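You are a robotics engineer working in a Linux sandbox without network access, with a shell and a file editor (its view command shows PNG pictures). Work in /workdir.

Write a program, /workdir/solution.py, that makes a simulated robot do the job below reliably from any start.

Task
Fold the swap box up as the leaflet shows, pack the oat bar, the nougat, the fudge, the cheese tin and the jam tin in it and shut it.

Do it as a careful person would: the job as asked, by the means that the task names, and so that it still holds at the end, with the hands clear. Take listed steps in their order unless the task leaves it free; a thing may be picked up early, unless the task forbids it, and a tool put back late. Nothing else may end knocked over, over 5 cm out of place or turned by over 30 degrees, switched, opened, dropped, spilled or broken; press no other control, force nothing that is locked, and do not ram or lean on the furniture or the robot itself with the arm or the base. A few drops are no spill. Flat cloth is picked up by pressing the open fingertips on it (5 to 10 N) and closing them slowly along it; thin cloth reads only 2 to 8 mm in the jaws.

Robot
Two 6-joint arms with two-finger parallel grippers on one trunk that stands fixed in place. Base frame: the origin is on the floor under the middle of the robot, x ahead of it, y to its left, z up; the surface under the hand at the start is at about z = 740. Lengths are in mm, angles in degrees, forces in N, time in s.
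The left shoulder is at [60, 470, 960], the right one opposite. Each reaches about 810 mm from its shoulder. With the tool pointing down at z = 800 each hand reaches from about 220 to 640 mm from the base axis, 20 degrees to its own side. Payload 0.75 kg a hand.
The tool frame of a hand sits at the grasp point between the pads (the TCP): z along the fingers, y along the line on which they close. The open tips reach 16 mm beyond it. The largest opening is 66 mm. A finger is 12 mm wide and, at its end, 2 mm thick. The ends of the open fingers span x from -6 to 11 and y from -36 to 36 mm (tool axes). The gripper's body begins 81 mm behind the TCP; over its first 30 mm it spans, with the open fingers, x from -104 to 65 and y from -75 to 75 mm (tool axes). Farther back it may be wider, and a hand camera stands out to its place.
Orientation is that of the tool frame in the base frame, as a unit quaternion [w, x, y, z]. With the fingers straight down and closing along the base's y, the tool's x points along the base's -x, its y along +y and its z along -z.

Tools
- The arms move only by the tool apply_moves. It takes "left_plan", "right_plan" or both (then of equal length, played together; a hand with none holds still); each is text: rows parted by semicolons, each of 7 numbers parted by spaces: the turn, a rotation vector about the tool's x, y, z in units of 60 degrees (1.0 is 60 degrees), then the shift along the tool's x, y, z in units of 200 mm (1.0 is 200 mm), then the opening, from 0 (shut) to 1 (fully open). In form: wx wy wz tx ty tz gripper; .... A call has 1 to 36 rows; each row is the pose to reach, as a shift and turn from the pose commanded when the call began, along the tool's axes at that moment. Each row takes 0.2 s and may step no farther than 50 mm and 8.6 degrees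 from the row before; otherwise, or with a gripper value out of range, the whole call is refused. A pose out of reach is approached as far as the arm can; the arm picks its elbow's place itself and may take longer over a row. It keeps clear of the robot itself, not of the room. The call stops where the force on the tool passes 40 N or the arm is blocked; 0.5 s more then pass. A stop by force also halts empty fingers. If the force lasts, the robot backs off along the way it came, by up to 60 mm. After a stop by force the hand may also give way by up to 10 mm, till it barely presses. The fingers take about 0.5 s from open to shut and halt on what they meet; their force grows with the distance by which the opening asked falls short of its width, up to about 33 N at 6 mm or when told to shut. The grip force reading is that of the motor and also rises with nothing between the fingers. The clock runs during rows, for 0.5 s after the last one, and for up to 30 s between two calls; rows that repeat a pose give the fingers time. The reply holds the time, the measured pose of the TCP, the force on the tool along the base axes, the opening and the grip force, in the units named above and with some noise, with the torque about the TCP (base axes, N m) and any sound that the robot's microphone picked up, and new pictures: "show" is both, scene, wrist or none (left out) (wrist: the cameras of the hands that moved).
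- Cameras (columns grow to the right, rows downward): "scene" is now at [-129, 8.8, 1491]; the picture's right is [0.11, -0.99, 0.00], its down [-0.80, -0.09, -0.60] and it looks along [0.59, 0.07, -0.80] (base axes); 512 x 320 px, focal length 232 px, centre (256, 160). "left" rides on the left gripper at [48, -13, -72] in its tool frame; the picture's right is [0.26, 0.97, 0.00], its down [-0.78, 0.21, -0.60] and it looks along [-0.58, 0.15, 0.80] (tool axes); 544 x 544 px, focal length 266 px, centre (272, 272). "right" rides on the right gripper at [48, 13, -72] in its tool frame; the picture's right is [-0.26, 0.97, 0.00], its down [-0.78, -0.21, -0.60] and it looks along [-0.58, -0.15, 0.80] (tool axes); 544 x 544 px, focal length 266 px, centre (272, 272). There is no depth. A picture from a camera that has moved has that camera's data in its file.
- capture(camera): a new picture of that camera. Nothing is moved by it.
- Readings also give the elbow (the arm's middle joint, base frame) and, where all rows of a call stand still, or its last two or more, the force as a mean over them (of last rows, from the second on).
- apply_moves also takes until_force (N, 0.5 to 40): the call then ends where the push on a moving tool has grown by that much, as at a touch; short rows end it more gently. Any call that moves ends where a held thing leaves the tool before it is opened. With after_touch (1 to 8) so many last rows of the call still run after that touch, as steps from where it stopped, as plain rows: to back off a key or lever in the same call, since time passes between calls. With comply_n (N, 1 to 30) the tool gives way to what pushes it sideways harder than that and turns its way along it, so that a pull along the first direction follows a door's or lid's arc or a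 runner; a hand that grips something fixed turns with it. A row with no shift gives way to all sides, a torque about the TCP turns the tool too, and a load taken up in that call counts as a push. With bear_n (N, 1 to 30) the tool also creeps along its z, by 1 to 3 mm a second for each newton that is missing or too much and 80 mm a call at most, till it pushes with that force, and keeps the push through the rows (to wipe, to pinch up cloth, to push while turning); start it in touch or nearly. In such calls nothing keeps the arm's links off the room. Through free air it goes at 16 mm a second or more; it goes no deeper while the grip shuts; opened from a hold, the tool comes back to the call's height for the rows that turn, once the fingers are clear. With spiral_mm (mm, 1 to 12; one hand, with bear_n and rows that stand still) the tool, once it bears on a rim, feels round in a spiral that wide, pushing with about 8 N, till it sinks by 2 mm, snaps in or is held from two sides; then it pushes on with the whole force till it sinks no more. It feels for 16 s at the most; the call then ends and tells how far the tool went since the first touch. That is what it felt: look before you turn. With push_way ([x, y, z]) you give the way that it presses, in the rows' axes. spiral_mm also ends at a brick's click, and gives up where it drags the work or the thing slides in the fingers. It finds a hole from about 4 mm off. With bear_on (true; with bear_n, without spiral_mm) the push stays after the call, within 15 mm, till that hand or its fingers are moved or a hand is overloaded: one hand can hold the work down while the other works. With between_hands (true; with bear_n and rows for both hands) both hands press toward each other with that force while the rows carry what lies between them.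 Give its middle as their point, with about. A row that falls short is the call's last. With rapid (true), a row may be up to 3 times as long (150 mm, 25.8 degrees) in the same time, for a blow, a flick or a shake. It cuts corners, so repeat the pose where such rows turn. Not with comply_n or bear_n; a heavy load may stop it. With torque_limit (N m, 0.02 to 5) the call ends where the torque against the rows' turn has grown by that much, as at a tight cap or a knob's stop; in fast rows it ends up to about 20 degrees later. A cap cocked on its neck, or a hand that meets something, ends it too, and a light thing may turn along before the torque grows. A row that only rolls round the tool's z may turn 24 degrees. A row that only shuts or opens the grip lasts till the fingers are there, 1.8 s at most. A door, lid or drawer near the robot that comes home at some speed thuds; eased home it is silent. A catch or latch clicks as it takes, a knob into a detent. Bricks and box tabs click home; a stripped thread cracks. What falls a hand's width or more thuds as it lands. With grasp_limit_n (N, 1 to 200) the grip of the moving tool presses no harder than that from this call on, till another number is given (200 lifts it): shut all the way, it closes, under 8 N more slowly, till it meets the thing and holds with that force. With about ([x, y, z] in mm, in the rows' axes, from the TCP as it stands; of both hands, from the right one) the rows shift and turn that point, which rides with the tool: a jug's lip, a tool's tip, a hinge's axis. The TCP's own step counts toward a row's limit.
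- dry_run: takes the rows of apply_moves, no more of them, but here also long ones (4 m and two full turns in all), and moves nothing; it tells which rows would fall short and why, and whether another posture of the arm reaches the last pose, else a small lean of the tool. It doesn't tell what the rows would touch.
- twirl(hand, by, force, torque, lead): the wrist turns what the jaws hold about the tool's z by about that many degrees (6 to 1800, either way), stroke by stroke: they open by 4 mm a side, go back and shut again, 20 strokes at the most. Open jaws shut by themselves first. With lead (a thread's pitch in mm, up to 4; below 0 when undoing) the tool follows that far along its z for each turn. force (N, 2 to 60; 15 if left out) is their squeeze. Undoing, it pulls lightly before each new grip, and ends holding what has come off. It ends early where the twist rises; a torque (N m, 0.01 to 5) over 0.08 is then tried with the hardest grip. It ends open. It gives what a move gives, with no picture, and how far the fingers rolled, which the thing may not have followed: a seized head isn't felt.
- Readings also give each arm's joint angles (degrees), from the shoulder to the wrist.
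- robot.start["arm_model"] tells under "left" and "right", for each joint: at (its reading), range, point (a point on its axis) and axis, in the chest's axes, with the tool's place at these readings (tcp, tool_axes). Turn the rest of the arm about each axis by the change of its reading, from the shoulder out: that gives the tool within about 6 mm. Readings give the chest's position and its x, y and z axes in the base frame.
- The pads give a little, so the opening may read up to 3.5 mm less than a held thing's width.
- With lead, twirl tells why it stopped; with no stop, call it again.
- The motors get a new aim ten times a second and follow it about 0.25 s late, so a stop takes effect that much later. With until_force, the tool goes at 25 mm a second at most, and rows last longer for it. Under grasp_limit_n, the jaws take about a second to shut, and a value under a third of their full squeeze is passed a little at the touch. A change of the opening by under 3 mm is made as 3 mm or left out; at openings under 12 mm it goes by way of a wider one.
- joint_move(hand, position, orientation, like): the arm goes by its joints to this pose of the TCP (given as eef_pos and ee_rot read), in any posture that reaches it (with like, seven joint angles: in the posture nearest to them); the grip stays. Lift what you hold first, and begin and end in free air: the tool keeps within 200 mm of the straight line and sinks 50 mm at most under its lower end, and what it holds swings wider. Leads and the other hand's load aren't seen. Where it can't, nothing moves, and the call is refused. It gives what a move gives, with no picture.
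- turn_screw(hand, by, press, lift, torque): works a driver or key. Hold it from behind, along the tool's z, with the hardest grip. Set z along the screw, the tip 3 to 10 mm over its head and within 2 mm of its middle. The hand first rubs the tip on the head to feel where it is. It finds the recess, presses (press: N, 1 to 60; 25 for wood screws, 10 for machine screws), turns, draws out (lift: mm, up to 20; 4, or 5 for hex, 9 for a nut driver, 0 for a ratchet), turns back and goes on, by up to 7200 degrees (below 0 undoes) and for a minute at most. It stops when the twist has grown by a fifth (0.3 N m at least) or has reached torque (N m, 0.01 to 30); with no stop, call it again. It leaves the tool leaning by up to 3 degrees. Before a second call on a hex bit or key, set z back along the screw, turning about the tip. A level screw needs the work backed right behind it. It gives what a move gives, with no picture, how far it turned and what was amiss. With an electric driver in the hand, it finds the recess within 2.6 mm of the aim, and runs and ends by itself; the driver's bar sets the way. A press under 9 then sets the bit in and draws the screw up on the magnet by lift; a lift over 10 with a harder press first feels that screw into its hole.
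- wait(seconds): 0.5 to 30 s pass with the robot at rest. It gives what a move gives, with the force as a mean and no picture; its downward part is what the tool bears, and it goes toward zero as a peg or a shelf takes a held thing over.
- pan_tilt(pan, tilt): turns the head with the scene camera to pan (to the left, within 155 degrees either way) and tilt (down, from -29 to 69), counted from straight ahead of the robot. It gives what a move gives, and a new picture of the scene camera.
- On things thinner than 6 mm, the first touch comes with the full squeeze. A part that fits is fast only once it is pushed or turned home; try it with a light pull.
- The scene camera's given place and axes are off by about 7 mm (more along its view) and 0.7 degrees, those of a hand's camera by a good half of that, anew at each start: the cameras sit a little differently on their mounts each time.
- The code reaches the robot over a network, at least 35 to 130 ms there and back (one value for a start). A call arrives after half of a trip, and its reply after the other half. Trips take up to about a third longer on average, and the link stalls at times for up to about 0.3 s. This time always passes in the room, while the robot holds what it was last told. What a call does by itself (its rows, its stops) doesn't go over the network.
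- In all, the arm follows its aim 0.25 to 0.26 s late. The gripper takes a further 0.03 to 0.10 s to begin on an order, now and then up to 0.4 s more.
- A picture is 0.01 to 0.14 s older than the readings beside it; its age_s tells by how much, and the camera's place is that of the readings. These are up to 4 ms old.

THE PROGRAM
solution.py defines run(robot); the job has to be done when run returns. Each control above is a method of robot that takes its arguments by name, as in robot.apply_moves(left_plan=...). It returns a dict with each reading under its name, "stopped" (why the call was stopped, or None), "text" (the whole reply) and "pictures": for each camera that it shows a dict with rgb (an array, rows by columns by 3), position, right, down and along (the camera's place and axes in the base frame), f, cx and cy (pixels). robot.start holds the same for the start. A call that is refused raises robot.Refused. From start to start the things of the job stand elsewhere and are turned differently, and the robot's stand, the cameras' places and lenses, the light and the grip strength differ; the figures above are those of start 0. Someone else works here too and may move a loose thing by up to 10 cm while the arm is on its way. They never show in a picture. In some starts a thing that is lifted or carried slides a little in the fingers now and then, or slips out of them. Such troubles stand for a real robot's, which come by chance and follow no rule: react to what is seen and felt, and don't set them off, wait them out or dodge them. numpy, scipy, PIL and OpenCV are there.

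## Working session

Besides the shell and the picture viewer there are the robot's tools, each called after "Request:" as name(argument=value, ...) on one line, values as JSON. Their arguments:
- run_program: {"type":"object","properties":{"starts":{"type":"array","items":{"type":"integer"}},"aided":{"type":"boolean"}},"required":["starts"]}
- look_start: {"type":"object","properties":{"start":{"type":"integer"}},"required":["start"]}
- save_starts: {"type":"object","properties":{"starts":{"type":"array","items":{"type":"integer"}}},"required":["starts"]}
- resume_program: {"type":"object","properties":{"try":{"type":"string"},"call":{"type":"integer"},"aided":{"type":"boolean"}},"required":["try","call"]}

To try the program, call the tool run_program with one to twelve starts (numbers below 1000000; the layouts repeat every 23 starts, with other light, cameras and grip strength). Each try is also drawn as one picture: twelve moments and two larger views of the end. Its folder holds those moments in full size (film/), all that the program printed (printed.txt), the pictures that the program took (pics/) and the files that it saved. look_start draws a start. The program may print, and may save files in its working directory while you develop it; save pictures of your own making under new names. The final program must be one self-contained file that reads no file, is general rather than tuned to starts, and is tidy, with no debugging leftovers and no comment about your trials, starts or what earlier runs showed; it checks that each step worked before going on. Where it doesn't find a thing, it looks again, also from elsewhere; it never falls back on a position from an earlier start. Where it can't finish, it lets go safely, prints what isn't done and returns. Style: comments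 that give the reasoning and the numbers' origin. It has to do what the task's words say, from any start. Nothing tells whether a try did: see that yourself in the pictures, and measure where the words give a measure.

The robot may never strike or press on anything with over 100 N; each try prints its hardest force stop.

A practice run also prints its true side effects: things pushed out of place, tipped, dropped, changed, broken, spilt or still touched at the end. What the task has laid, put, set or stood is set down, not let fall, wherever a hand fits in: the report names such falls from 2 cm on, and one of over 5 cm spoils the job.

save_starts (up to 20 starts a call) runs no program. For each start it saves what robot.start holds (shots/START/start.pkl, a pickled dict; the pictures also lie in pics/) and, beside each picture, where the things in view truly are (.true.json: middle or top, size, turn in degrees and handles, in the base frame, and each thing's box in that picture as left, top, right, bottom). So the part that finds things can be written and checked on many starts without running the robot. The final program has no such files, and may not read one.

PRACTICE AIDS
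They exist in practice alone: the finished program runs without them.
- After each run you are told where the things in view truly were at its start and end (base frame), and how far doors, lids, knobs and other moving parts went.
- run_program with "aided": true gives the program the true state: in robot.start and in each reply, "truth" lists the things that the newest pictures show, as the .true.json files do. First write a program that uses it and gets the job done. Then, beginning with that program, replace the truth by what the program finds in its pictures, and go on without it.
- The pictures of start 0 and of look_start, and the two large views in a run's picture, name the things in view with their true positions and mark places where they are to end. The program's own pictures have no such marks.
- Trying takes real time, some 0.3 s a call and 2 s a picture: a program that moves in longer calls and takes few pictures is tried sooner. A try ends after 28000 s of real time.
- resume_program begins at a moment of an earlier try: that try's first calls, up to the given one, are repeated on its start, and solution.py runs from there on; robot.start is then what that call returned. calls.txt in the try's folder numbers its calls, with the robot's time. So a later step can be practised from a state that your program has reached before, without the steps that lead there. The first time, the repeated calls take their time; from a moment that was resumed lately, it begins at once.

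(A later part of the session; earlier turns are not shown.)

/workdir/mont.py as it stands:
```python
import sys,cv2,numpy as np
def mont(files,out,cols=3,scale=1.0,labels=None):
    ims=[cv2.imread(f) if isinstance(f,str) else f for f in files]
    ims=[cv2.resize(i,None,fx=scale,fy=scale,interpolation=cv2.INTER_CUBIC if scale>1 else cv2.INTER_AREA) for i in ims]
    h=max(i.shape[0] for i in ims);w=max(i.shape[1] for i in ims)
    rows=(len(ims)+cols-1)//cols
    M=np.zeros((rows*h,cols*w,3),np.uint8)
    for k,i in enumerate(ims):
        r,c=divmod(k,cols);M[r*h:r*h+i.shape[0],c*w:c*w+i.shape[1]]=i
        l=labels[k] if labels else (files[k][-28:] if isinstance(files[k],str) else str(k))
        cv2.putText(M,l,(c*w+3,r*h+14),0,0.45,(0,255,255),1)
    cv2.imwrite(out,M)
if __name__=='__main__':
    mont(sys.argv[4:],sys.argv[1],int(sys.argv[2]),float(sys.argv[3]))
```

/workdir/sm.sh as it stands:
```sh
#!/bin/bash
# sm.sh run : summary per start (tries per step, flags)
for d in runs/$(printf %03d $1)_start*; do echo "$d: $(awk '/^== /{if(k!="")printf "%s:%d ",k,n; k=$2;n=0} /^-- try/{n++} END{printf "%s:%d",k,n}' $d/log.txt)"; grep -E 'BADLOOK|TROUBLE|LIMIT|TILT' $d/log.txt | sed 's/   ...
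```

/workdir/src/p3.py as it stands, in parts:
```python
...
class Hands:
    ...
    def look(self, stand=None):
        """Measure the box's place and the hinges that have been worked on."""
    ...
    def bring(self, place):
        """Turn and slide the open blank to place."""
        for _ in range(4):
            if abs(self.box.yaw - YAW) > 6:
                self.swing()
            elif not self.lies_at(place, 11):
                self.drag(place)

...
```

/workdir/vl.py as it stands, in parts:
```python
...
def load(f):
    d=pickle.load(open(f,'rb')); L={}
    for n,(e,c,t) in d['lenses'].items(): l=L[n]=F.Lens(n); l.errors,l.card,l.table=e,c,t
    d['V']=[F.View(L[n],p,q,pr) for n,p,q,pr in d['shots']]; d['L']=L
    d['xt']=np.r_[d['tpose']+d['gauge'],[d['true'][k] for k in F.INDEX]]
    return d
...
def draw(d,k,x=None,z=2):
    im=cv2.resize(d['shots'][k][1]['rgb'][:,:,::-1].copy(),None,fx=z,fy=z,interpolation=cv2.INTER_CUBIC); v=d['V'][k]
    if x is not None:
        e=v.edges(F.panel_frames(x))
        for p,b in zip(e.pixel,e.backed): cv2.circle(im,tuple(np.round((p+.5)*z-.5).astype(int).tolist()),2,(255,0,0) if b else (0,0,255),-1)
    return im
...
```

```bash
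cd /workdir; sed -n 341,663p src/p4.py; cat src/dev.py
```

```text
        def on_inner(wall, top, slope, radius=32, off=2.5):
            bends = np.array([wall, wall + top, slope, slope - 90])
            lengths = np.array([WALL, WALL_TOP, radius, off])
            return np.array([lengths @ cos(bends), CARD / 2 + lengths @ sin(bends)])

        def leading(wall, top, slope):
            return self.before_front(*on_inner(wall, top, slope), 20 + wall / 3, 35, finger=1)

        def backing(wall, off=2.5):
            return self.before_front(33 * cos(wall) + off * sin(wall),
                                     CARD / 2 + 33 * sin(wall) - off * cos(wall), OPEN, 45)

        # The outer fingertip's place, the wall top's angle, the slope and the inner radius.
        stages = [((14, 44), 45, 148, 32), ((7, 36), 75, 179, 32),
                  ((5, 26), 97, 215, 33), ((5, 18), 97, 245, 36)]
        if slope - wall < 30:
            outside = on_inner(wall, top, slope, off=10) + [30, 0]
            self.reach(arm, self.before_front(*outside, 20, 35, finger=1))
            arm.go(leading(wall, top, slope), leading(max(wall, 55), max(top, 8), max(slope, 71)),
                   leading(75, max(top, 8), max(slope, 91)), leading(90, max(top, 14), max(slope, 116)),
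                   step=8, load=self.box.way(0, 3))
        else:       # creases that have been bent before can't raise the front wall
            behind = backing(wall, off=8)
            self.reach(arm, moved(behind, -65 * behind.R[:, 2]))
            arm.go(behind, *[backing(a) for a in np.linspace(wall, 88, 4)], step=8,
                   load=self.box.way(0, 3))
            stages = stages[1:]
        for outer, top, slope, radius in stages:
            span = on_inner(90, top, slope, radius) - outer
            arm.drive(self.before_front(*outer, norm(span), bearing(-span[0], span[1])),
                      step=5, load=self.box.way(0, sin(slope), cos(slope)) * 6, most=14)

    # The back wall and the flap

    def from_behind(self, point, slope, opening=OPEN, finger=1):
        """The left hand, pointing down a panel of that slope. Finger 1 is the one below it."""
        axes = frame(-self.box.way(0, cos(slope), sin(slope)), self.box.way(0, sin(slope), -cos(slope)))
        return tip_at(point, axes, opening, finger)

    def back_wall(self):
        """Tip the box forward to lift the lid, fork that, and raise the back wall with it.

        The long lid bends the back wall's crease before its own. That one is left
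        unbent until the end: once it is soft, the lid would fold too early.
        """
        left, right = self.left, self.right
        self.carry(AT_LID[RIGHT])
        self.park(left)
        self.pinch_wall(40)
        box, grip = self.box, self.astride(20, u=40)
        self.expected = {"back_wall": 28}

        def tipped(angle):
            turn, edge = turned(box.way(angle, 0)), box.point(0, -HALF_V - CARD / 2)
            return Pose(edge + turn @ (grip.p - edge), turn @ grip.R, 0)

        def lifting(slope):
            hinge, along, inward = box.lid_frame(min(slope, 90), max(slope - 90, 0))
            return self.from_behind(hinge + along * 183 - inward * 2 + box.way(-40, 0), min(slope + 8, 85))

        right.go(*[tipped(a) for a in (5, 10, 15, 20)])
        # The flap's end is now 115 mm up, and 3.5 mm more for each degree of the back wall.
        fork = self.from_behind(box.point(-40, 300, 98 + 3.5 * box["back_wall"]), 35)
        left.jump(moved(fork, Z * 150 - fork.R[:, 2] * 60))
        left.go(moved(fork, -fork.R[:, 2] * 60), fork)
        right.go(*[tipped(a) for a in (15, 10, 5, 0, -3)], load=-Z * 8)
        left.go(*[lifting(slope) for slope in range(30, 101, 5)])
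        left.go(*[lifting(slope) for slope in range(100, 24, -8)])
        left.go(moved(left.want, box.way(0, 8, -12)), moved(left.want, box.way(0, 75, 15)))
        right.go(tipped(0), load=0)
        self.release_wall()
        self.look(OVER_LID)

    def flap(self):
        arm = self.left
        self.carry(AT_LID[LEFT])
        self.brace(HOLD_LID, OVER_LID)
        box = self.box
        start = box["flap"], box["back_wall"], box["lid"]

        def pinch(flap, back_wall, lid, opening=0, radius=14):
            hinge, along, inward = box.lid_frame(back_wall, lid)
            point = hinge + along * LID + (along * cos(flap) + inward * sin(flap)) * radius
            return self.from_behind(point, back_wall + lid + flap, opening, 0)

        self.expected = {"back_wall": 27, "flap": 56}
        self.reach(arm, pinch(*start, OPEN, 70))
        arm.go(pinch(*start, OPEN), step=15)
        self.pinch_card(arm)
        arm.go(*[pinch(*angles) for angles in np.linspace(start, (115, 24, 3), 17)[1:]], turn=8.2)
        arm.go(pinch(85, 25, 2), pinch(58, 26, 0), pinch(58, 26, 0, 40), STAY,
               pinch(58, 26, 0, 40, 75), turn=8.2)
        self.look(OVER_LID)

    # Packing

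    def search(self, thing):
        """Look over the table and into the box, noting also the things still to come."""
        aims = [(330, -250), (500, -250), tuple(self.box.origin[:2]), (400, -400), (400, -100),
                (250, -250), (600, -250)]
        for k, aim in enumerate(aims):
            self.aim_camera(self.right, np.r_[aim, TABLE], 330, (8, 0, 0) if k != 2 else (25, 60, 0))
            view = self.view(self.right)
            for other in THINGS:
                known = self.sightings.get(other.name)
                if other.name not in self.finished and (not known or known.mark < 0.7):
                    seen = sight(view, other, np.r_[aim, TABLE + THING_HEIGHT + 1], (150, 240))
                    if seen.mark > (known.mark if known else 0.5):
                        self.sightings[other.name] = seen
            if thing.name in self.sightings and self.sightings[thing.name].mark > 0.65:
                break
        if thing.name not in self.sightings:
            raise Trouble(f"the {thing.name} isn't in sight")

    def inspect(self, thing, grasp, near):
        """Look at a thing from 62 mm behind its grasp, where it shows between the fingers."""
        arm, hover = self.right, Pose(grasp.p - grasp.R[:, 2] * 62, grasp.R, OPEN)
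        if norm(arm.want.p - hover.p) > 20:
            self.reach(arm, hover)
        arm.go(hover, STAY)
        view = self.view(arm)
        for half in (24, 130):
            seen = sight(view, thing, near, (half, half))
            if seen.mark > 0.6:
                return seen
        return None

    def plan(self, thing, seen):
        """A grasp of the thing and the pose that sets it down level, both within reach.

        The jaws close across a bar. The hand leans along it as far as the reach calls
        for, and across it only if it must; more than 15 degrees would miss its side.
        A thing that can't go straight to its slot is first moved to a free place.
        """
        arm, opening = self.right, min(OPEN, thing.size[1] + 26)

        def grasp(top, heading, along, across):
            axes = turned(Z * (heading - 90)) @ turned(-Y * across) @ leaning(along, 90)
            # The lower fingertip ends 2 to 4 mm over the ground.
            depth = THING_HEIGHT / 2 - max(4, 2 + opening / 2 * sin(abs(across)))
            return tip_at(top - Z * THING_HEIGHT / 2 - axes[:, 2] * depth / axes[2, 2], axes, opening)

        others = [s.top for name, s in self.sightings.items() if name != thing.name]
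        spare = max(grid((400, -260, TABLE + THING_HEIGHT), (60, 90), 30),
                    key=lambda place: min([norm(place - top) for top in others], default=0))
        slot = self.box.point(*thing.slot, CARD + THING_HEIGHT)
        headings = range(-150, 181, 30) if is_tin(thing) else (seen.heading, seen.heading + 180)
        leans = list(product(range(0, 36, 5), (0,) if is_tin(thing) else (0, -8, 8, -15, 15)))
        # A tin lies so near the front wall that the fingers can't lean back far.
        for top, turn, most in ((slot, self.box.yaw, 15 if is_tin(thing) else 35), (spare, 0, 35)):
            for heading, (along, across) in sorted(product(headings, leans), key=lambda option: (
                    option[1][0] + 2.5 * abs(option[1][1]) - 4 * sin(option[0]))):
                pick, put = grasp(seen.top, heading, along, across), grasp(top, 90 + turn, along, across)
                path = [moved(pick, Z * 75), pick, *between(pick, put, 100, 45)]
                if along <= most and arm.room(path) > 0:
                    return pick, put, top
        raise Trouble(f"the {thing.name} is out of reach")

    def route(self, thing, pick, put):
        """A thing stays low until it has to pass the walls, so that a slip is a short fall."""
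        gate = -HALF_V - 60
        if self.box.local(pick.p)[1] < gate:
            before = moved(put, self.box.way(0, min(0, gate - self.box.local(put.p)[1])))
            path = [moved(pick, Z * 30), moved(before, Z * 28), moved(before, Z * 65)]
        else:
            path = [moved(pick, Z * 68)]
        # It goes down as soon as it is 10 mm past the inner wall, and so misses the ears.
        inside = min(0, -74 + thing.size[0] / 2 - thing.slot[1])
        early = moved(put, self.box.way(0, inside))
        return path + [moved(early, Z * 62), moved(early, Z * 22), moved(put, Z * 16)]

    def is_stowed(self, thing, seen):
        """Near its slot, and clear of where the wings and the flap come down."""
        u, v, _ = self.box.local(seen.top + top_outline(thing, seen.heading)[0]).T
        return (np.abs(u).max() < 89 and -74 < v.min() and v.max() < 92
                and norm(self.box.local(seen.top)[:2] - thing.slot) < 18)

    def pack(self, thing):
        arm = self.right
        self.carry(AT_PACK)
        if norm(self.left.want.p - PARKED["left"]) > 20:
            self.park(self.left)
        if thing.name not in self.sightings:
            self.search(thing)
        seen = self.sightings.pop(thing.name)
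        pick, put, top = self.plan(thing, seen)

        # It may have been moved since: the last look comes just before the grasp.
        now = self.inspect(thing, pick, seen.top)
        if now is None:
            return
        if self.is_stowed(thing, now):
            return self.finished.add(thing.name)
        turn = (now.heading - seen.heading + 90) % 180 - 90
        if norm(now.top - seen.top) > 15 or abs(turn) > 15:
            self.sightings[thing.name] = now
            return
        turn = turned(Z * turn)
        pick = Pose(now.top + turn @ (pick.p - seen.top), turn @ pick.R, pick.w)
        arm.go(moved(pick, -pick.R[:, 2] * 25), pick, step=12)
        arm.grip(0, force=thing.grip)
        width = arm.pose.w
        if abs(width - thing.size[1]) > 7:
            raise Trouble(f"the {thing.name} isn't in the jaws")

        arm.carrying = True
        arm.go(*[pose._replace(w=0) for pose in self.route(thing, pick, put)], step=20)
        if arm.pose.w < width - 6:
            raise Trouble(f"the {thing.name} has slipped out")
        arm.land(3)
        arm.carrying = False
        arm.go(Pose(w=min(OPEN, width + 8)), STAY, load=0)
        arm.by(-put.R[:, 2] * 62, step=15)
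        arm.take_height()
        now = self.inspect(thing, put, top)
        if now and self.is_stowed(thing, now):
            self.finished.add(thing.name)
        elif now:
            self.sightings[thing.name] = now

    # Shutting

    def is_shut(self):
        return "lid" in self.finished and self.box["back_wall"] + self.box["lid"] > 177

    def shut(self):
        """Swing the lid over, tuck its flap in behind the inner wall and press it home."""
        left, right = self.left, self.right
        self.look(OVER_LID)
        slope = self.box["back_wall"] + self.box["lid"]
        if slope < 100:
            self.carry(AT_PACK)
        self.expected = {"back_wall": 88, "lid": 94, "flap": 85}
        if slope < 100:
            self.swing_lid()
        else:
            self.reach(right, self.on_lid(slope - 5, gap=35))
        if slope < 165:
            self.tuck_flap(slope if slope >= 100 else 156)
        right.go(self.on_lid(179, flap=0), step=5)
        right.land(12)
        right.bear(20)
        # A thing under the flap or a wing would hold the lid 14 mm up.
        if self.box.local(right.tip())[2] < WALL + CARD + 7:
            self.finished.add("lid")
        self.leave()
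        self.link.call("wait", seconds=3)       # a lid that doesn't hold has risen by then
        self.look(FROM_FRONT)

    def swing_lid(self):
        """The left fingertips raise the back wall by the lid, and bend that to 66 degrees."""
        left, right, box = self.left, self.right, self.box

        def pushing(back_wall, lid, slope, up, gap=CARD):
            hinge, along, inward = box.lid_frame(back_wall, lid)
            return tip_at(hinge + along * up - inward * gap, leaning(90 - slope, box.yaw - 90))

        # A lid that has been bent before is pushed near its hinge, so that it stays straight.
        lid = box["lid"]
        start = box["back_wall"], lid, 22, 152 if lid < 10 else 50
        self.park(left)
        self.pinch_wall()
        first = pushing(*start, gap=12)
        self.reach(left, moved(first, box.way(0, 55, 15)))
        left.go(first)
        right.go(load=-Z * 4)
        left.go(*[pushing(*step) for step in np.linspace(start, (90, max(lid, 8), 26, start[3] - 12), 10)],
                pushing(90, max(lid, 18), 28, 140), step=12)
        # The right hand leans out of the lid's way, and stays as a stop for the box.
        right.go(self.before_front(2, 20, 32, 0), STAY,
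                 *[self.before_front(2 + tilt / 60, 20 + 0.3 * tilt, 32, tilt) for tilt in (15, 30, 45, 55)],
                 load=0)
        left.go(*[pushing(90, max(lid, angle), 26 + angle / 4, up)
                  for angle, up in ((28, 138), (40, 132), (50, 120), (60, 105))], step=10)
        right.by(box.way(0, -70, 10))
        left.go(pushing(90, 66, 42, 100), step=5)
        right.go(tip_at(box.point(0, -150, 160), self.on_lid(156).R), self.on_lid(156, gap=35),
                 self.on_lid(161), step=20)
        left.go(pushing(90, 66, 42, 100, gap=50), tip_at(box.point(0, 135, 110), left.want.R))

    def on_lid(self, slope, flap=None, lean=30, gap=3.5):
        """The right hand with a finger on the lid and, given its angle, one on the flap.

        Both are 28 mm from the flap's crease, on the outside.
        """
        hinge, along, inward = self.box.lid_frame(90, slope - 90)
        crease = hinge + along * LID
        upper = crease - along * 28 - inward * gap
        if flap is None:
            return tip_at(upper, self.astride(0, lean).R)
        lower = (crease + (along * cos(flap) + inward * sin(flap)) * 28
                 + (along * sin(flap) - inward * cos(flap)) * 3.5)
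        span = upper - lower
        return tip_at((upper + lower) / 2, frame(np.cross(span, self.box.way(1, 0)), span), norm(span))

    def tuck_flap(self, slope):
        """With the left hand as a stop behind the box, push the flap in and lower the lid."""
        left, right, box = self.left, self.right, self.box
        right.go(*[self.on_lid(s) for s in np.arange(slope, 161, 5)], self.on_lid(161), step=10)
        stop = partial(tip_at, axes=leaning(10, box.yaw - 90, 180), opening=OPEN)
        left.jump(stop(box.point(0, 135, 110)))
        left.go(stop(box.point(0, 125, 12)), stop(box.point(0, 100, 12)), step=15)
        left.land(8)
        left.go(load=box.way(0, -5, -18))
        right.go(self.on_lid(161, lean=10), self.on_lid(161, 20), self.on_lid(161, 50), step=8, turn=5)
        # At 112 degrees the flap's end passes inside the inner wall.
        right.drive(*[self.on_lid(161, flap) for flap in (65, 80, 95, 112)], step=5, turn=5,
                    load=box.way(0, 8), most=20)
        right.go(self.on_lid(166, 112), self.on_lid(171, 112), step=4)
        right.go(self.on_lid(171, 90), self.on_lid(172, 55), self.on_lid(173, 30), self.on_lid(176, 10),
                 step=5, turn=5, load=0)


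def run(robot):
    job = Job(robot)
    steps = list(job.steps())
    for k, (_, done, attempt) in enumerate(steps):
        if not job.achieve(done, attempt):
            print("Not done: " + ", ".join(name.replace("_", " ") for name, *_ in steps[k:]))
            break
    else:
        print("The box is folded, packed and shut.")
    job.leave()


# ======================= development hooks (not part of the final program) =======================
import sys,os,pickle,copy,time
np.set_printoptions(precision=1,suppress=True,linewidth=200)
SHORT=dict(zip(INDEX,'Ls Lfe Lbe Rs Rfe Rbe fw wt iw bw lid flap Lw Rw'.split()))
TN={'swap box '+k.replace('_',' ').replace('flap','lid flap').replace(' wing',' lid wing'):k for k in INDEX}
class D: n=0; job=None; true={k:0 for k in INDEX}; shown=dict(true); fresh=set(); tpose=np.zeros(3); gauge=np.zeros(3); things={}; pics=[]; hist={}; step=0; tilt=0; lastbox=None
def log(*a):
    with open('log.txt','a') as f: print(*a,file=f)
def note(r):
    T={t['name']:t for t in r.get('truth') or []}
    for n,t in T.items():
        if n in TN and 'now' in t: D.true[TN[n]]=t['now']; D.fresh.add(TN[n])
        if n in [x.name for x in THINGS]: D.things[n]=t
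    if 'swap box' in T:
        import lib; O,B=lib.boxpose(r); D.tpose=np.r_[O[:2],bearing(*B[:2,0])]; D.tilt=T['swap box']['tilt']
def changes():
    o=' '.join(f'{SHORT[k]}={v:.0f}' for k,v in D.true.items() if abs(v-D.shown[k])>1.5); D.shown={k:v if abs(v-D.shown[k])>1.5 else D.shown[k] for k,v in D.true.items()}
    if D.lastbox is None or np.abs(D.tpose-D.lastbox).max()>2: o+=f' box{D.tpose.round().astype(int)}'; D.lastbox=D.tpose
    return o+(f' TILT{D.tilt:.0f}' if D.tilt>2 else '')
def where():
    f=sys._getframe(2); o=[]
    while f:
        if isinstance(f.f_locals.get('self'),Hands) and f.f_code.co_name not in('achieve','dev_achieve','dev_look'): o.append(f'{f.f_code.co_name}:{f.f_lineno}' if not o else f.f_code.co_name)
        f=f.f_back
    return o
_call=Link.call
def dev_call(self,name,**kw):
    r=_call(self,name,**kw); D.n+=1; note(r); j=D.job; w=where(); import lib
    a=j.left if 'left_plan' in kw else j.right; B=j.box.axes if j.box else np.eye(3); ch=changes(); x=lib.extra(r)
    quiet=w and w[0].split(':')[0] in('reach','rise','park','aim_camera','calibrate','touch','brace')
    if ch or x or not quiet: log(f"#{D.n} {'<'.join(w[:2])} {a.hand[0].upper()} e{np.round((a.pose.p-a.want.p)@B).astype(int)} F{np.round(np.array(r[a.hand+'_force'])@B).astype(int)} w{a.pose.w:.1f} {'H%.0f '%norm(r[a.other.hand+'_force']) if a.other.pressing and norm(r[a.other.hand+'_force'])>27 else ''}{ch}"+(' !!'+x[:170] if x else ''))
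    q=a.q
    if name=='apply_moves' and min(*(q-LOWEST),*(HIGHEST-q))<2.5: log('  LIMIT',q)
    return r
Link.call=dev_call
def dev_picture(self,camera):
    r=self.robot.capture(camera=camera); note(r); return r['pictures'][camera]
Link.picture=dev_picture
_vinit=View.__init__
def dev_vinit(self,lens,picture,q=None,pressing=False): D.pics.append((lens.name,picture,q,pressing)); _vinit(self,lens,picture,q,pressing)
View.__init__=dev_vinit
def keep(tag,**d):
    j=D.job; os.makedirs('looks',exist_ok=True)
    pickle.dump(dict(d,shots=D.pics,lenses={l.name:(l.errors,l.card,l.table) for l in(j.scene,j.left.lens,j.right.lens)},true=dict(D.true),fresh=set(D.fresh),tpose=D.tpose,gauge=D.gauge,things=dict(D.things)),open(f'looks/{D.n:04d}_{tag}.pkl','wb')); D.pics=[]
_cal=Hands.calibrate
def dev_cal(self):
    D.pics=[]; _cal(self)
    if self.box: D.gauge=self.box.state[:3]-D.tpose
    keep('cal'); log('cal',self.box and self.box.state[:3],D.tpose,D.share,self.scene.errors,self.left.lens.errors,self.right.lens.errors)
Hands.calibrate=dev_cal
_agree=agreement
def agreement(views): D.share=' '.join(f'{v.met}/{v.seen}' for v in views); return _agree(views)
_look=Hands.look
def dev_look(self,stand=None):
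    D.pics=[]; prior,exp=self.box.state,dict(self.expected); v=self.view
    def view(arm=None):
        if arm is None: D.fresh=set()
        return v(arm)
    self.view=view
    try: _look(self,stand)
    finally:
        del self.view; keep('look',prior=prior,expected=exp,got=self.box.state); d=self.box.state[:3]-D.tpose-D.gauge
        bad=np.abs(d).max()>4 or any(k in D.fresh and abs(self.box[k]-D.true[k])>5 for k in INDEX if k in exp)
        log(f"#{D.n} look {self.box.state[:3].round().astype(int)} d{d} {D.share} "+' '.join(f"{SHORT[k]}:{self.box[k]:.0f}/{D.true[k]:.0f}{'' if k in D.fresh else '?'}" for k in exp),changes(),'BADLOOK'*int(bad))
Hands.look=dev_look
_sight=sight
def sight(view,thing,middle,half):
    s=_sight(view,thing,middle,half); t=D.things.get(thing.name); j=D.job
    if D.pics: keep('thing',name=thing.name,middle=middle,half=half,box=j.box.state)
    if s.mark>.3 or half[0]<140: log(f"#{D.n} sight {thing.name} {s.top[:2]} {s.heading:.0f} mark {s.mark:.2f} uv{j.box.local(s.top)[:2].round()}",t and f"d{s.top[:2]-t['centre'][:2]-D.gauge[:2]} z{t['centre'][2]} yaw{t['yaw']} tilt{t.get('tilt')}")
    return s
_recover=Hands.recover
_tinit=Trouble.__init__
def dev_trouble(self,*a): log(f'#{D.n} TROUBLE',*a,where()[:3]); _tinit(self,*a)
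Trouble.__init__=dev_trouble
def snapshot(j):
    return copy.deepcopy(dict(t=j.link.last['t'],step=D.step,clicks=j.link.clicks,box=j.box and j.box.state,expected=j.expected,finished=j.finished,sightings={k:tuple(v) for k,v in j.sightings.items()},
      lenses=[(l.errors,l.card,l.table) for l in(j.scene,j.left.lens,j.right.lens)],arms=[(tuple(a.want),tuple(a.command),a.way,a.load,a.carrying) for a in(j.left,j.right)],D=(D.n,D.true,D.shown,D.tpose,D.gauge,D.things)))
def run(robot):
    j=D.job=Job(robot); first=0; note(robot.start)
    if robot.start['t']>0:
        H=pickle.load(open(open('/workdir/resume.txt').read().split()[0]+'/state.pkl','rb')); s=min(H.values(),key=lambda s:abs(s['t']-robot.start['t']))
        first=s['step']; j.link.clicks=s['clicks']; j.box=Box(s['box']); j.expected=s['expected']; j.finished=s['finished']; j.sightings={k:Sighting(*v) for k,v in s['sightings'].items()}
        for l,v in zip((j.scene,j.left.lens,j.right.lens),s['lenses']): l.errors,l.card,l.table=v
        for a,(w,c,a.way,a.load,a.carrying) in zip((j.left,j.right),s['arms']): a.want,a.command=Pose(*w),Pose(*c)
        D.n,D.true,D.shown,D.tpose,D.gauge,D.things=s['D']; D.hist={k:v for k,v in H.items() if k<=D.n}
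    steps=list(j.steps()); mode=open('/workdir/mode.txt').read().split()
    if 'pack' in mode:
        j.carry=lambda p:None; steps=steps[:1]+[('bring',lambda:j.lies_at((338,62),15),lambda:j.bring((338,62)))]+steps[13:18]
    try:
        for k,(name,done,attempt) in list(enumerate(steps))[first:]:
            D.step=k; log(f'== {k} {name} @{D.n} t{j.link.last["t"]:.0f}')
            def marked():
                D.hist[D.n]=snapshot(j); log(f'-- try @{D.n}'); attempt()
            if not j.achieve(done,marked): print('NOT DONE',k,name,'@',D.n); log('NOT DONE'); break
        else: print('DONE'); log('== DONE')
        j.leave()
    finally: pickle.dump(D.hist,open('state.pkl','wb'))
```

```bash
cd /workdir
./sm.sh 83; cat lg.sh; cat vl.py; cat ed.py
```

```text
runs/083_start0: 0:1 1:2 2:2 3:2 4:2 5:2 6:2 7:2 8:1 9:1 10:3 11:2 12:1 13:1 14:1 15:1 16:1 17:1 18:8
#266 twist_ear:1500<ear L e[-9 -8 -3] F[-3 0 5] w2.2 Rs=86 Rfe=-21 fw=3 bw=-3 TILT3
#389 back_wall:1717 R e[-2 4 -1] F[11 10 -7] w8.3 box[400 42 3] TILT20
#390 back_wall:1720 L e[-4 1 -2] F[7 1 0] w65.9 bw=-2 TILT20
#391 back_wall:1721 L e[4 -4 2] F[2 0 4] w65.9 TILT20
#453 look [395 56 3] d[0.1 4.3 0.9] 126/171 118/164 1/12 BADLOOK
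#659 look [343 47 2] d[-0.9 4.4 -0.1] 113/193 96/133 bw:75/88 lid:100/95 flap:86/85? BADLOOK
#675 look [345 52 2] d[0.7 9.1 0.] 113/195 105/138 bw:75/88 lid:100/95 flap:86/85? BADLOOK
#677 look [346 51 2] d[1.9 8.6 -0.2] 116/197 103/110 BADLOOK
runs/083_start1: 0:1 1:2 2:2 3:2 4:2 5:2 6:2 7:2 8:1 9:1 10:2 11:2 12:1 13:1 14:1 15:8
#227 twist_ear:1504<ear L e[0 -7 2] F[9 -14 -7] w5.3 Ls=79 Lfe=143 fw=2 bw=-2 TILT4
#298 twist_ear:1500<ear L e[-9 -10 -2] F[-2 -2 6] w2.2 Rs=86 Rfe=-22 fw=3 bw=-3 TILT3
#423 back_wall:1717 R e[-1 4 -1] F[11 10 -6] w8.4 bw=-2 box[405 46 2] TILT19
#424 back_wall:1720 L e[-1 2 -1] F[6 1 0] w66.0 TILT19
#425 back_wall:1721 L e[4 -4 1] F[0 1 3] w66.0 TILT19
#580 TROUBLE the fudge isn't in sight ['search:1769', 'pack']
#597 TROUBLE the fudge isn't in sight ['search:1769', 'pack']
#632 TROUBLE the fudge isn't in sight ['search:1769', 'pack']
runs/083_start10: 0:1 1:2 2:2 3:2 4:2 5:2 6:2 7:2 8:1 9:1 10:2 11:2 12:1 13:1 14:1 15:1 16:8
#404 back_wall:1717 R e[0 1 0] F[12 9 -6] w8.4 bw=-2 box[396 43 4] TILT19
#405 back_wall:1720 L e[-1 1 -1] F[7 1 1] w65.8 TILT19
#406 back_wall:1721 L e[2 -6 1] F[2 1 4] w65.8 TILT19
runs/083_start4: 0:1 1:2 2:2 3:2 4:2 5:2 6:2 7:2 8:1 9:1 10:3 11:2 12:1 13:1 14:1 15:1 16:1 17:1 18:2 DONE:0
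#432 back_wall:1717 R e[1 1 -1] F[12 10 -6] w8.2 bw=-2 box[394 42 3] TILT19
#433 back_wall:1720 L e[-2 1 -2] F[6 1 0] w66.0 TILT20
#434 back_wall:1721 L e[5 -3 0] F[1 1 3] w66.0 TILT19
#494 look [392 55 3] d[-0.3 5.4 0.6] 111/162 141/166 10/14 BADLOOK
#686 TROUBLE the box can't be made out ['look:1117', 'shut']
#686 look [335 51 2] d[-2.6 2.8 1.2] 47/113 85/127 bw:27/88? lid:0/95 flap:55/85 BADLOOK
#704 TROUBLE the box can't be made out ['look:1117', 'shut']
runs/083_start6: 0:1 1:2 2:2 3:2 4:2 5:8
#200 look [428 129 4] d[0.6 0.4 -0.2] 150/150 160/160 12/12 Ls:92/84 Lfe:95/96 BADLOOK
#426 TROUBLE the box can't be held ['brace:1220', 'ear']
#660 TROUBLE the box can't be held ['brace:1220', 'ear']
#888 TROUBLE the box can't be held ['brace:1220', 'ear']
#970 look [345 123 0] d[4. 0.1 0.4] 101/102 2/2 10/17 BADLOOK
#1116 TROUBLE the box can't be held ['brace:1220', 'ear']
#1349 TROUBLE the box can't be held ['brace:1220', 'ear']
#1577 TROUBLE the box can't be held ['brace:1220', 'ear']
runs/083_start7: 0:1 1:2 2:2 3:2 4:2 5:8
#426 TROUBLE the box can't be held ['brace:1220', 'ear']
#654 TROUBLE the box can't be held ['brace:1220', 'ear']
#876 TROUBLE the box can't be held ['brace:1220', 'ear']
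#1105 TROUBLE the box can't be held ['brace:1220', 'ear']
#1327 TROUBLE the box can't be held ['brace:1220', 'ear']
#1555 TROUBLE the box can't be held ['brace:1220', 'ear']
#1782 TROUBLE the box can't be held ['brace:1220', 'ear']
#2004 TROUBLE the box can't be held ['brace:1220', 'ear']
runs/083_start8: 0:1 1:3 2:2 3:2 4:2 5:2 6:2 7:2 8:1 9:1 10:2 11:2 12:1 13:3 14:1 15:8
#420 back_wall:1717 R e[0 3 -1] F[11 9 -5] w8.3 box[394 48 3] TILT20
#421 back_wall:1720 L e[0 3 0] F[7 2 1] w66.0 bw=-2 TILT20
#422 back_wall:1721 L e[-3 1 0] F[-1 0 4] w66.0 TILT20
#461 look [398 58 7] d[-1.3 1.6 0.6] 135/159 77/99 1/9 bw:27/30 Rw:82/92 BADLOOK
#490 look [431 50 3] d[0. 1.3 1.1] 141/161 114/125 4/10 bw:27/29 Lw:67/61 BADLOOK
#532 TROUBLE stopped in row 7 (right hand): the held thing left the tool; the commanded pose is now the measured one ['pack:1863']
runs/083_start9: 0:1 1:2 2:2 3:2 4:2 5:2 6:2 7:2 8:1 9:1 10:2 11:3 12:1 13:1 14:1 15:1 16:1 17:1 18:1 DONE:0
#293 twist_ear:1500<ear L e[-10 -5 -1] F[1 -5 7] w2.0 Rs=86 Rfe=-20 fw=3 bw=-3 TILT3
#420 back_wall:1717 R e[-1 2 -2] F[11 11 -6] w8.4 box[398 46 3] TILT20
#421 back_wall:1720 L e[0 0 -1] F[7 1 0] w66.0 bw=-2 TILT20
#422 back_wall:1721 L e[-2 1 0] F[2 0 4] w66.0 TILT20
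#653 TROUBLE the box can't be made out ['look:1117', 'shut']
#653 look [329 45 2] d[-0.7 4.1 0.6] 40/107 89/133 bw:26/88? lid:0/95 flap:56/85 BADLOOK
#!/bin/bash
# lg.sh run start from [to] : compact log
f=runs/$(printf %03d $1)_start$2/log.txt
sed -n "$([ $3 = 0 ] && echo 1 || echo "/^== $3 /"),/^== ${4:-99} /p" $f | sed 's/  */ /g; s/\[ /[/g; s/(the readings.*//; s/ \]/]/g' | cut -c1-${W:-170}
"""vl.py cols scale run_start:call:view[:t|g]  -> /tmp/m.png ; load(f) for offline tests"""
import pickle,glob,sys,numpy as np,cv2,importlib
import final as F
from mont import mont
np.set_printoptions(precision=1,suppress=True,linewidth=200)
def load(f):
    d=pickle.load(open(f,'rb')); L={}
    for n,(e,c,t) in d['lenses'].items(): l=L[n]=F.Lens(n); l.errors,l.card,l.table=e,c,t
    d['V']=[F.View(L[n],p,q,pr) for n,p,q,pr in d['shots']]; d['L']=L
    d['xt']=np.r_[d['tpose']+d['gauge'],[d['true'][k] for k in F.INDEX]]
    return d
def path(r,n): 
    a,b=r.split('_'); return glob.glob('/workdir/runs/%03d_start%s/looks/%04d_*.pkl'%(int(a),b,int(n)))[0]
def draw(d,k,x=None,z=2):
    im=cv2.resize(d['shots'][k][1]['rgb'][:,:,::-1].copy(),None,fx=z,fy=z,interpolation=cv2.INTER_CUBIC); v=d['V'][k]
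    if x is not None:
        e=v.edges(F.panel_frames(x))
        for p,b in zip(e.pixel,e.backed): cv2.circle(im,tuple(np.round((p+.5)*z-.5).astype(int).tolist()),2,(255,0,0) if b else (0,0,255),-1)
    return im
if __name__=='__main__':
    ims=[];lab=[]
    for a in sys.argv[3:]:
        r,n,k,*m=a.split(':'); d=load(path(r,n)); im=draw(d,int(k),{'t':d['xt'],'g':d.get('got')}[m[0]] if m else None)
        if d['shots'][int(k)][0]=='scene':
            c=d['V'][int(k)].project(np.r_[d['xt'][:2],770])*2; x0,y0=int(np.clip(c[0]-200,0,624)),int(np.clip(c[1]-160,0,240)); im=cv2.resize(im[y0:y0+400,x0:x0+400],(1088,1088),interpolation=cv2.INTER_CUBIC)
        ims.append(im); lab.append(a)
    mont(ims,'/tmp/m.png',int(sys.argv[1]),float(sys.argv[2]),lab)
p1,p2,p3,p4,dev=['/workdir/src/%s.py'%k for k in('p1','p2','p3','p4','dev')]
def sub(f,a,b,n=1):
    s=open(f).read(); assert s.count(a)>=1,(f,a); assert n==0 or s.count(a)==n,(f,a,s.count(a)); open(f,'w').write(s.replace(a,b))
def cut(f,a,b,new):
    """replace from marker a up to (not including) marker b"""
    s=open(f).read(); i=s.index(a); j=s.index(b,i); open(f,'w').write(s[:i]+new+s[j:])
```

```bash
cd /workdir; W=150 ./lg.sh 83 6 5 | head -70
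```

```text
== 5 right_back_ear @200 t409
-- try @200
#208 drag:1258<bring L e[0 -7 1] F[7 -6 3] w0.0 Lbe=88 box[345 119 -7]
#209 drag:1259<bring L e[-1 -6 0] F[3 -6 2] w0.0 
#209 look [352 119 -7] d[-0.1 -0.1 -0.3] 152/152 9/11 
#210 drag:1258<bring L e[1 -9 0] F[5 -9 6] w0.0 Lbe=78 box[338 118 -8]
#211 drag:1259<bring L e[1 -7 1] F[2 -5 3] w0.0 
#211 look [344 119 -9] d[-0.5 0.4 -0.3] 158/159 14/18 
#219 swing:1233<bring R e[-1 0 0] F[-2 -5 10] w0.0 
#224 swing:1242<bring L e[7 3 0] F[12 -1 9] w0.0 box[328 122 -2]
#224 look [335 122 -2] d[-0.1 0.3 -0.4] 78/79 2/3 12/12 
#225 swing:1242<bring L e[10 3 1] F[12 0 12] w0.0 box[322 123 1]
#225 look [329 122 1] d[-0.5 0. -0.4] 67/67 1/1 12/12 
#237 drag:1258<bring L e[-4 -9 1] F[-1 -9 6] w0.0 box[326 124 2]
#238 drag:1259<bring L e[-3 -6 0] F[1 -4 0] w0.0 
#238 look [332 124 2] d[-1.2 0.1 0.3] 95/95 14/15 
#239 drag:1258<bring L e[-2 -10 0] F[-1 -10 5] w0.0 box[328 124 2]
#240 drag:1259<bring L e[-2 -8 0] F[2 -4 1] w0.0 
#240 look [335 124 2] d[-0.6 0.1 0.2] 97/97 7/8 
#246 touch:1202<drag L e[1 -1 -9] F[0 -1 6] w0.0 box[330 122 2]
#248 drag:1258<bring L e[-2 -9 1] F[0 -9 5] w0.0 box[330 124 2]
#249 drag:1259<bring L e[-2 -7 1] F[3 -6 2] w0.0 
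#249 look [336 124 2] d[-0.9 0.2 0.3] 95/95 15/15 
#250 drag:1258<bring L e[-2 -10 1] F[-1 -10 5] w0.0 
#251 drag:1259<bring L e[-1 -8 1] F[2 -4 2] w0.0 
#251 look [338 124 2] d[-0.4 0.2 0.1] 101/101 8/10 
#257 touch:1202<brace R e[1 2 -8] F[-5 -7 12] w0.0 box[333 124 2]
#261 look [340 124 2] d[0.5 0.6 -0.1] 96/96 90/90 41/42 
#270 drag:1258<bring L e[0 -10 0] F[1 -10 5] w0.0 
#271 drag:1259<bring L e[-1 -8 0] F[2 -4 2] w0.0 
#271 look [339 124 2] d[0. 0.2 0.] 98/98 15/15 
#272 drag:1258<bring L e[0 -11 0] F[-1 -11 9] w0.0 
#273 drag:1259<bring L e[0 -9 0] F[5 -6 2] w0.0 
#273 look [339 124 2] d[-0. 0.2 -0.2] 101/101 8/10 
#279 touch:1202<drag L e[1 -1 -8] F[0 0 6] w0.0 box[335 121 2]
#281 drag:1258<bring L e[-1 -10 0] F[1 -11 5] w0.0 box[334 124 2]
#282 drag:1259<bring L e[-2 -8 0] F[0 -2 4] w0.0 
#282 look [341 124 1] d[0. 0.1 -0.3] 102/102 15/15 
#283 drag:1258<bring L e[0 -10 0] F[1 -10 7] w0.0 
#284 drag:1259<bring L e[0 -8 0] F[0 -4 4] w0.0 
#284 look [340 124 1] d[0.1 0.1 -0.] 103/103 8/9 
#290 touch:1202<drag L e[2 -1 -9] F[0 -1 7] w0.0 box[336 121 1]
#292 drag:1258<bring L e[1 -10 1] F[2 -10 6] w0.0 box[335 124 1]
#293 drag:1259<bring L e[1 -8 0] F[1 -5 2] w0.0 
#293 look [342 124 1] d[0.3 0.4 -0.1] 103/103 15/15 
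#294 drag:1258<bring L e[1 -10 1] F[1 -9 7] w0.0 
#295 drag:1259<bring L e[1 -8 1] F[1 -6 2] w0.0 
#295 look [341 124 1] d[0.5 0.3 -0.2] 105/105 9/11 
#301 touch:1202<drag L e[-1 -3 -9] F[-1 1 9] w0.0 box[337 121 1]
#303 drag:1258<bring L e[-2 -9 0] F[3 -10 5] w0.0 box[335 124 1]
#304 drag:1259<bring L e[-2 -8 0] F[1 -4 2] w0.0 
#304 look [343 125 0] d[0.4 0.6 -0.1] 103/103 15/16 
#305 drag:1258<bring L e[-1 -12 0] F[1 -9 7] w0.0 
#306 drag:1259<bring L e[-1 -10 0] F[3 -6 3] w0.0 
#306 look [342 125 0] d[0.3 0.3 -0.] 109/109 9/11 
#316 look [345 125 0] d[0.9 0.5 0.2] 99/99 99/99 38/40 
#323 touch:1202<drag L e[1 0 -8] F[-1 1 7] w0.0 box[338 123 0]
#325 drag:1258<bring L e[0 -9 0] F[2 -10 4] w0.0 box[336 125 0]
#326 drag:1259<bring L e[-1 -7 0] F[2 -4 0] w0.0 
#326 look [343 125 0] d[0.4 0. -0.2] 102/102 14/15 
#327 drag:1258<bring L e[0 -11 1] F[1 -11 7] w0.0 
#328 drag:1259<bring L e[0 -10 0] F[2 -6 4] w0.0 
#328 look [343 125 0] d[0.5 -0.1 -0.2] 114/114 9/10 
#334 touch:1202<drag L e[2 -2 -8] F[-2 2 8] w0.0 box[338 122 0]
#336 drag:1258<bring L e[2 -10 0] F[3 -10 4] w0.0 box[337 125 0]
#337 drag:1259<bring L e[2 -8 0] F[3 -6 2] w0.0 
#337 look [345 125 0] d[0.8 0.3 -0.1] 112/113 14/15 
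#338 drag:1258<bring L e[2 -10 0] F[3 -9 5] w0.0 
#339 drag:1259<bring L e[2 -9 0] F[1 -5 4] w0.0 
#339 look [345 125 0] d[1.3 0.3 -0.2] 126/126 9/10 
```

```bash
cd /workdir; ls runs/083_start6 | head -20; ls runs/083_start6/film | head -20; python3 - <<'E'
import vl,cv2,numpy as np
from mont import mont
ims=[]
for r,n in (('83_6',240),('83_7',240)):
    import glob
    fs=sorted(glob.glob('/workdir/runs/083_start%s/looks/*look.pkl'%r.split('_')[1]))
    f=[x for x in fs if int(x.split('/')[-1][:4])>=n][0]
    d=vl.load(f); print(f,d['xt'][:3])
    ims.append(vl.draw(d,0,d['xt'],2))
mont(ims,'/tmp/m.png',1,1.0,['6','7'])
E
```

```text
calls.txt
film
film.png
log.txt
looks
pics
printed.txt
solution.py
state.pkl
00_0s.png
01_2535s.png
02_2872s.png
03_3018s.png
04_3134s.png
05_3222s.png
06_3280s.png
07_3338s.png
08_3393s.png
09_3432s.png
10_3484s.png
11_3498s.png
/workdir/runs/083_start6/looks/0240_look.pkl [335.4 123.5   2. ]
/workdir/runs/083_start7/looks/0240_look.pkl [338.3 126.9   0.5]
```

View /tmp/m.png

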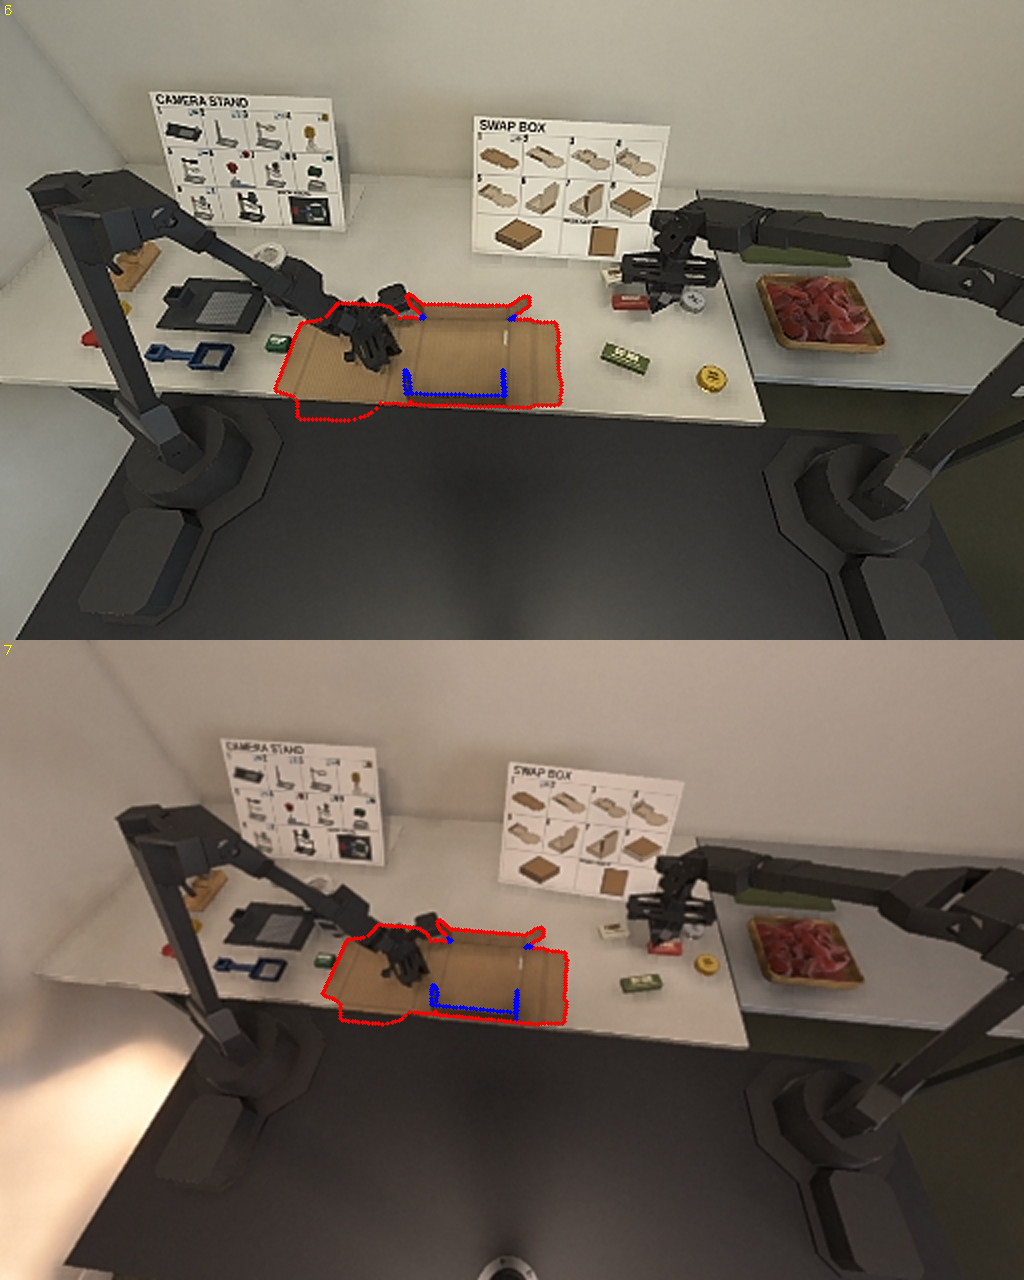

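```bash
cd /workdir; ls shots; python3 - <<'E'
import json,glob
for s in (0,6):
    for f in sorted(glob.glob(f'shots/{s}/pics/*scene*.true.json')):
        d=json.load(open(f))
        T=d if isinstance(d,list) else d.get('things',d)
        for t in T:
            if not t['name'].startswith('swap box '): print(s,t['name'],t.get('centre') or t.get('top'),t.get('size'),t.get('yaw'))
E
cat runs/083_start6/printed.txt | tail -20
```

```text
0
1
10
11
12
13
14
15
16
17
18
19
2
3
4
5
6
7
8
9
0 swap box [438.0, 59.0, 741.0] [203.0, 183.0, 3.0] 7.0
0 oat bar [308.0, -228.0, 749.0] [92.0, 34.0, 18.0] -107.0
0 nougat [391.0, -214.0, 749.0] [80.0, 32.0, 18.0] -106.0
0 fudge [455.0, -247.0, 748.0] [70.0, 40.0, 17.0] -93.0
0 cheese tin [252.0, -349.0, 749.0] [52.0, 52.0, 19.0] -81.0
0 jam tin [475.0, -328.0, 749.0] [52.0, 52.0, 19.0] -88.0
6 swap box [458.0, 55.0, 741.0] [203.0, 183.0, 3.0] 7.0
6 oat bar [346.0, -203.0, 749.0] [92.0, 34.0, 18.0] -112.0
6 nougat [494.0, -229.0, 749.0] [80.0, 32.0, 18.0] -87.0
6 fudge [573.0, -208.0, 748.0] [70.0, 40.0, 17.0] -71.0
6 cheese tin [310.0, -368.0, 749.0] [52.0, 52.0, 19.0] -108.0
6 jam tin [505.0, -368.0, 749.0] [52.0, 52.0, 19.0] -56.0
Backing off: the box can't be held
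Backing off: the box can't be held
Backing off: the box can't be held
Backing off: the box can't be held
Backing off: the box can't be held
Backing off: the box can't be held
Backing off: the box can't be held
Backing off: the box can't be held
NOT DONE 5 right_back_ear @ 2038
```

```bash
cd /workdir; python3 - <<'E'
import pickle,cv2,numpy as np
from mont import mont
ims=[]
for s in range(20):
    p=pickle.load(open(f'shots/{s}/start.pkl','rb'))['pictures']['scene']
    k=1.0
    xs=np.arange(640,180,-1/k); ys=np.arange(700,340,-1/k)
    P=np.stack([*np.meshgrid(xs,ys,indexing='ij'),np.full((len(xs),len(ys)),740)],-1)
    r=(P-np.array(p['position']))@np.c_[p['right'],p['down'],p['along']]
    px=(np.array([p['cx'],p['cy']])-.5+p['f']*r[...,:2]/r[...,2:]).astype(np.float32)
    im=cv2.remap(p['rgb'][:,:,::-1].copy(),px[...,0],px[...,1],cv2.INTER_CUBIC)
    for y in (400,450,500,550,600): cv2.line(im,(int((700-y)*k),0),(int((700-y)*k),im.shape[0]),(0,255,255) if y==500 else (0,160,160),1)
    for x in (200,300,400,500,600): cv2.line(im,(0,int((640-x)*k)),(12,int((640-x)*k)),(0,0,255),2)
    ims.append(im)
mont(ims,'/tmp/m.png',5,0.8,[str(i) for i in range(20)])
E
```

```text
(no output)
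```

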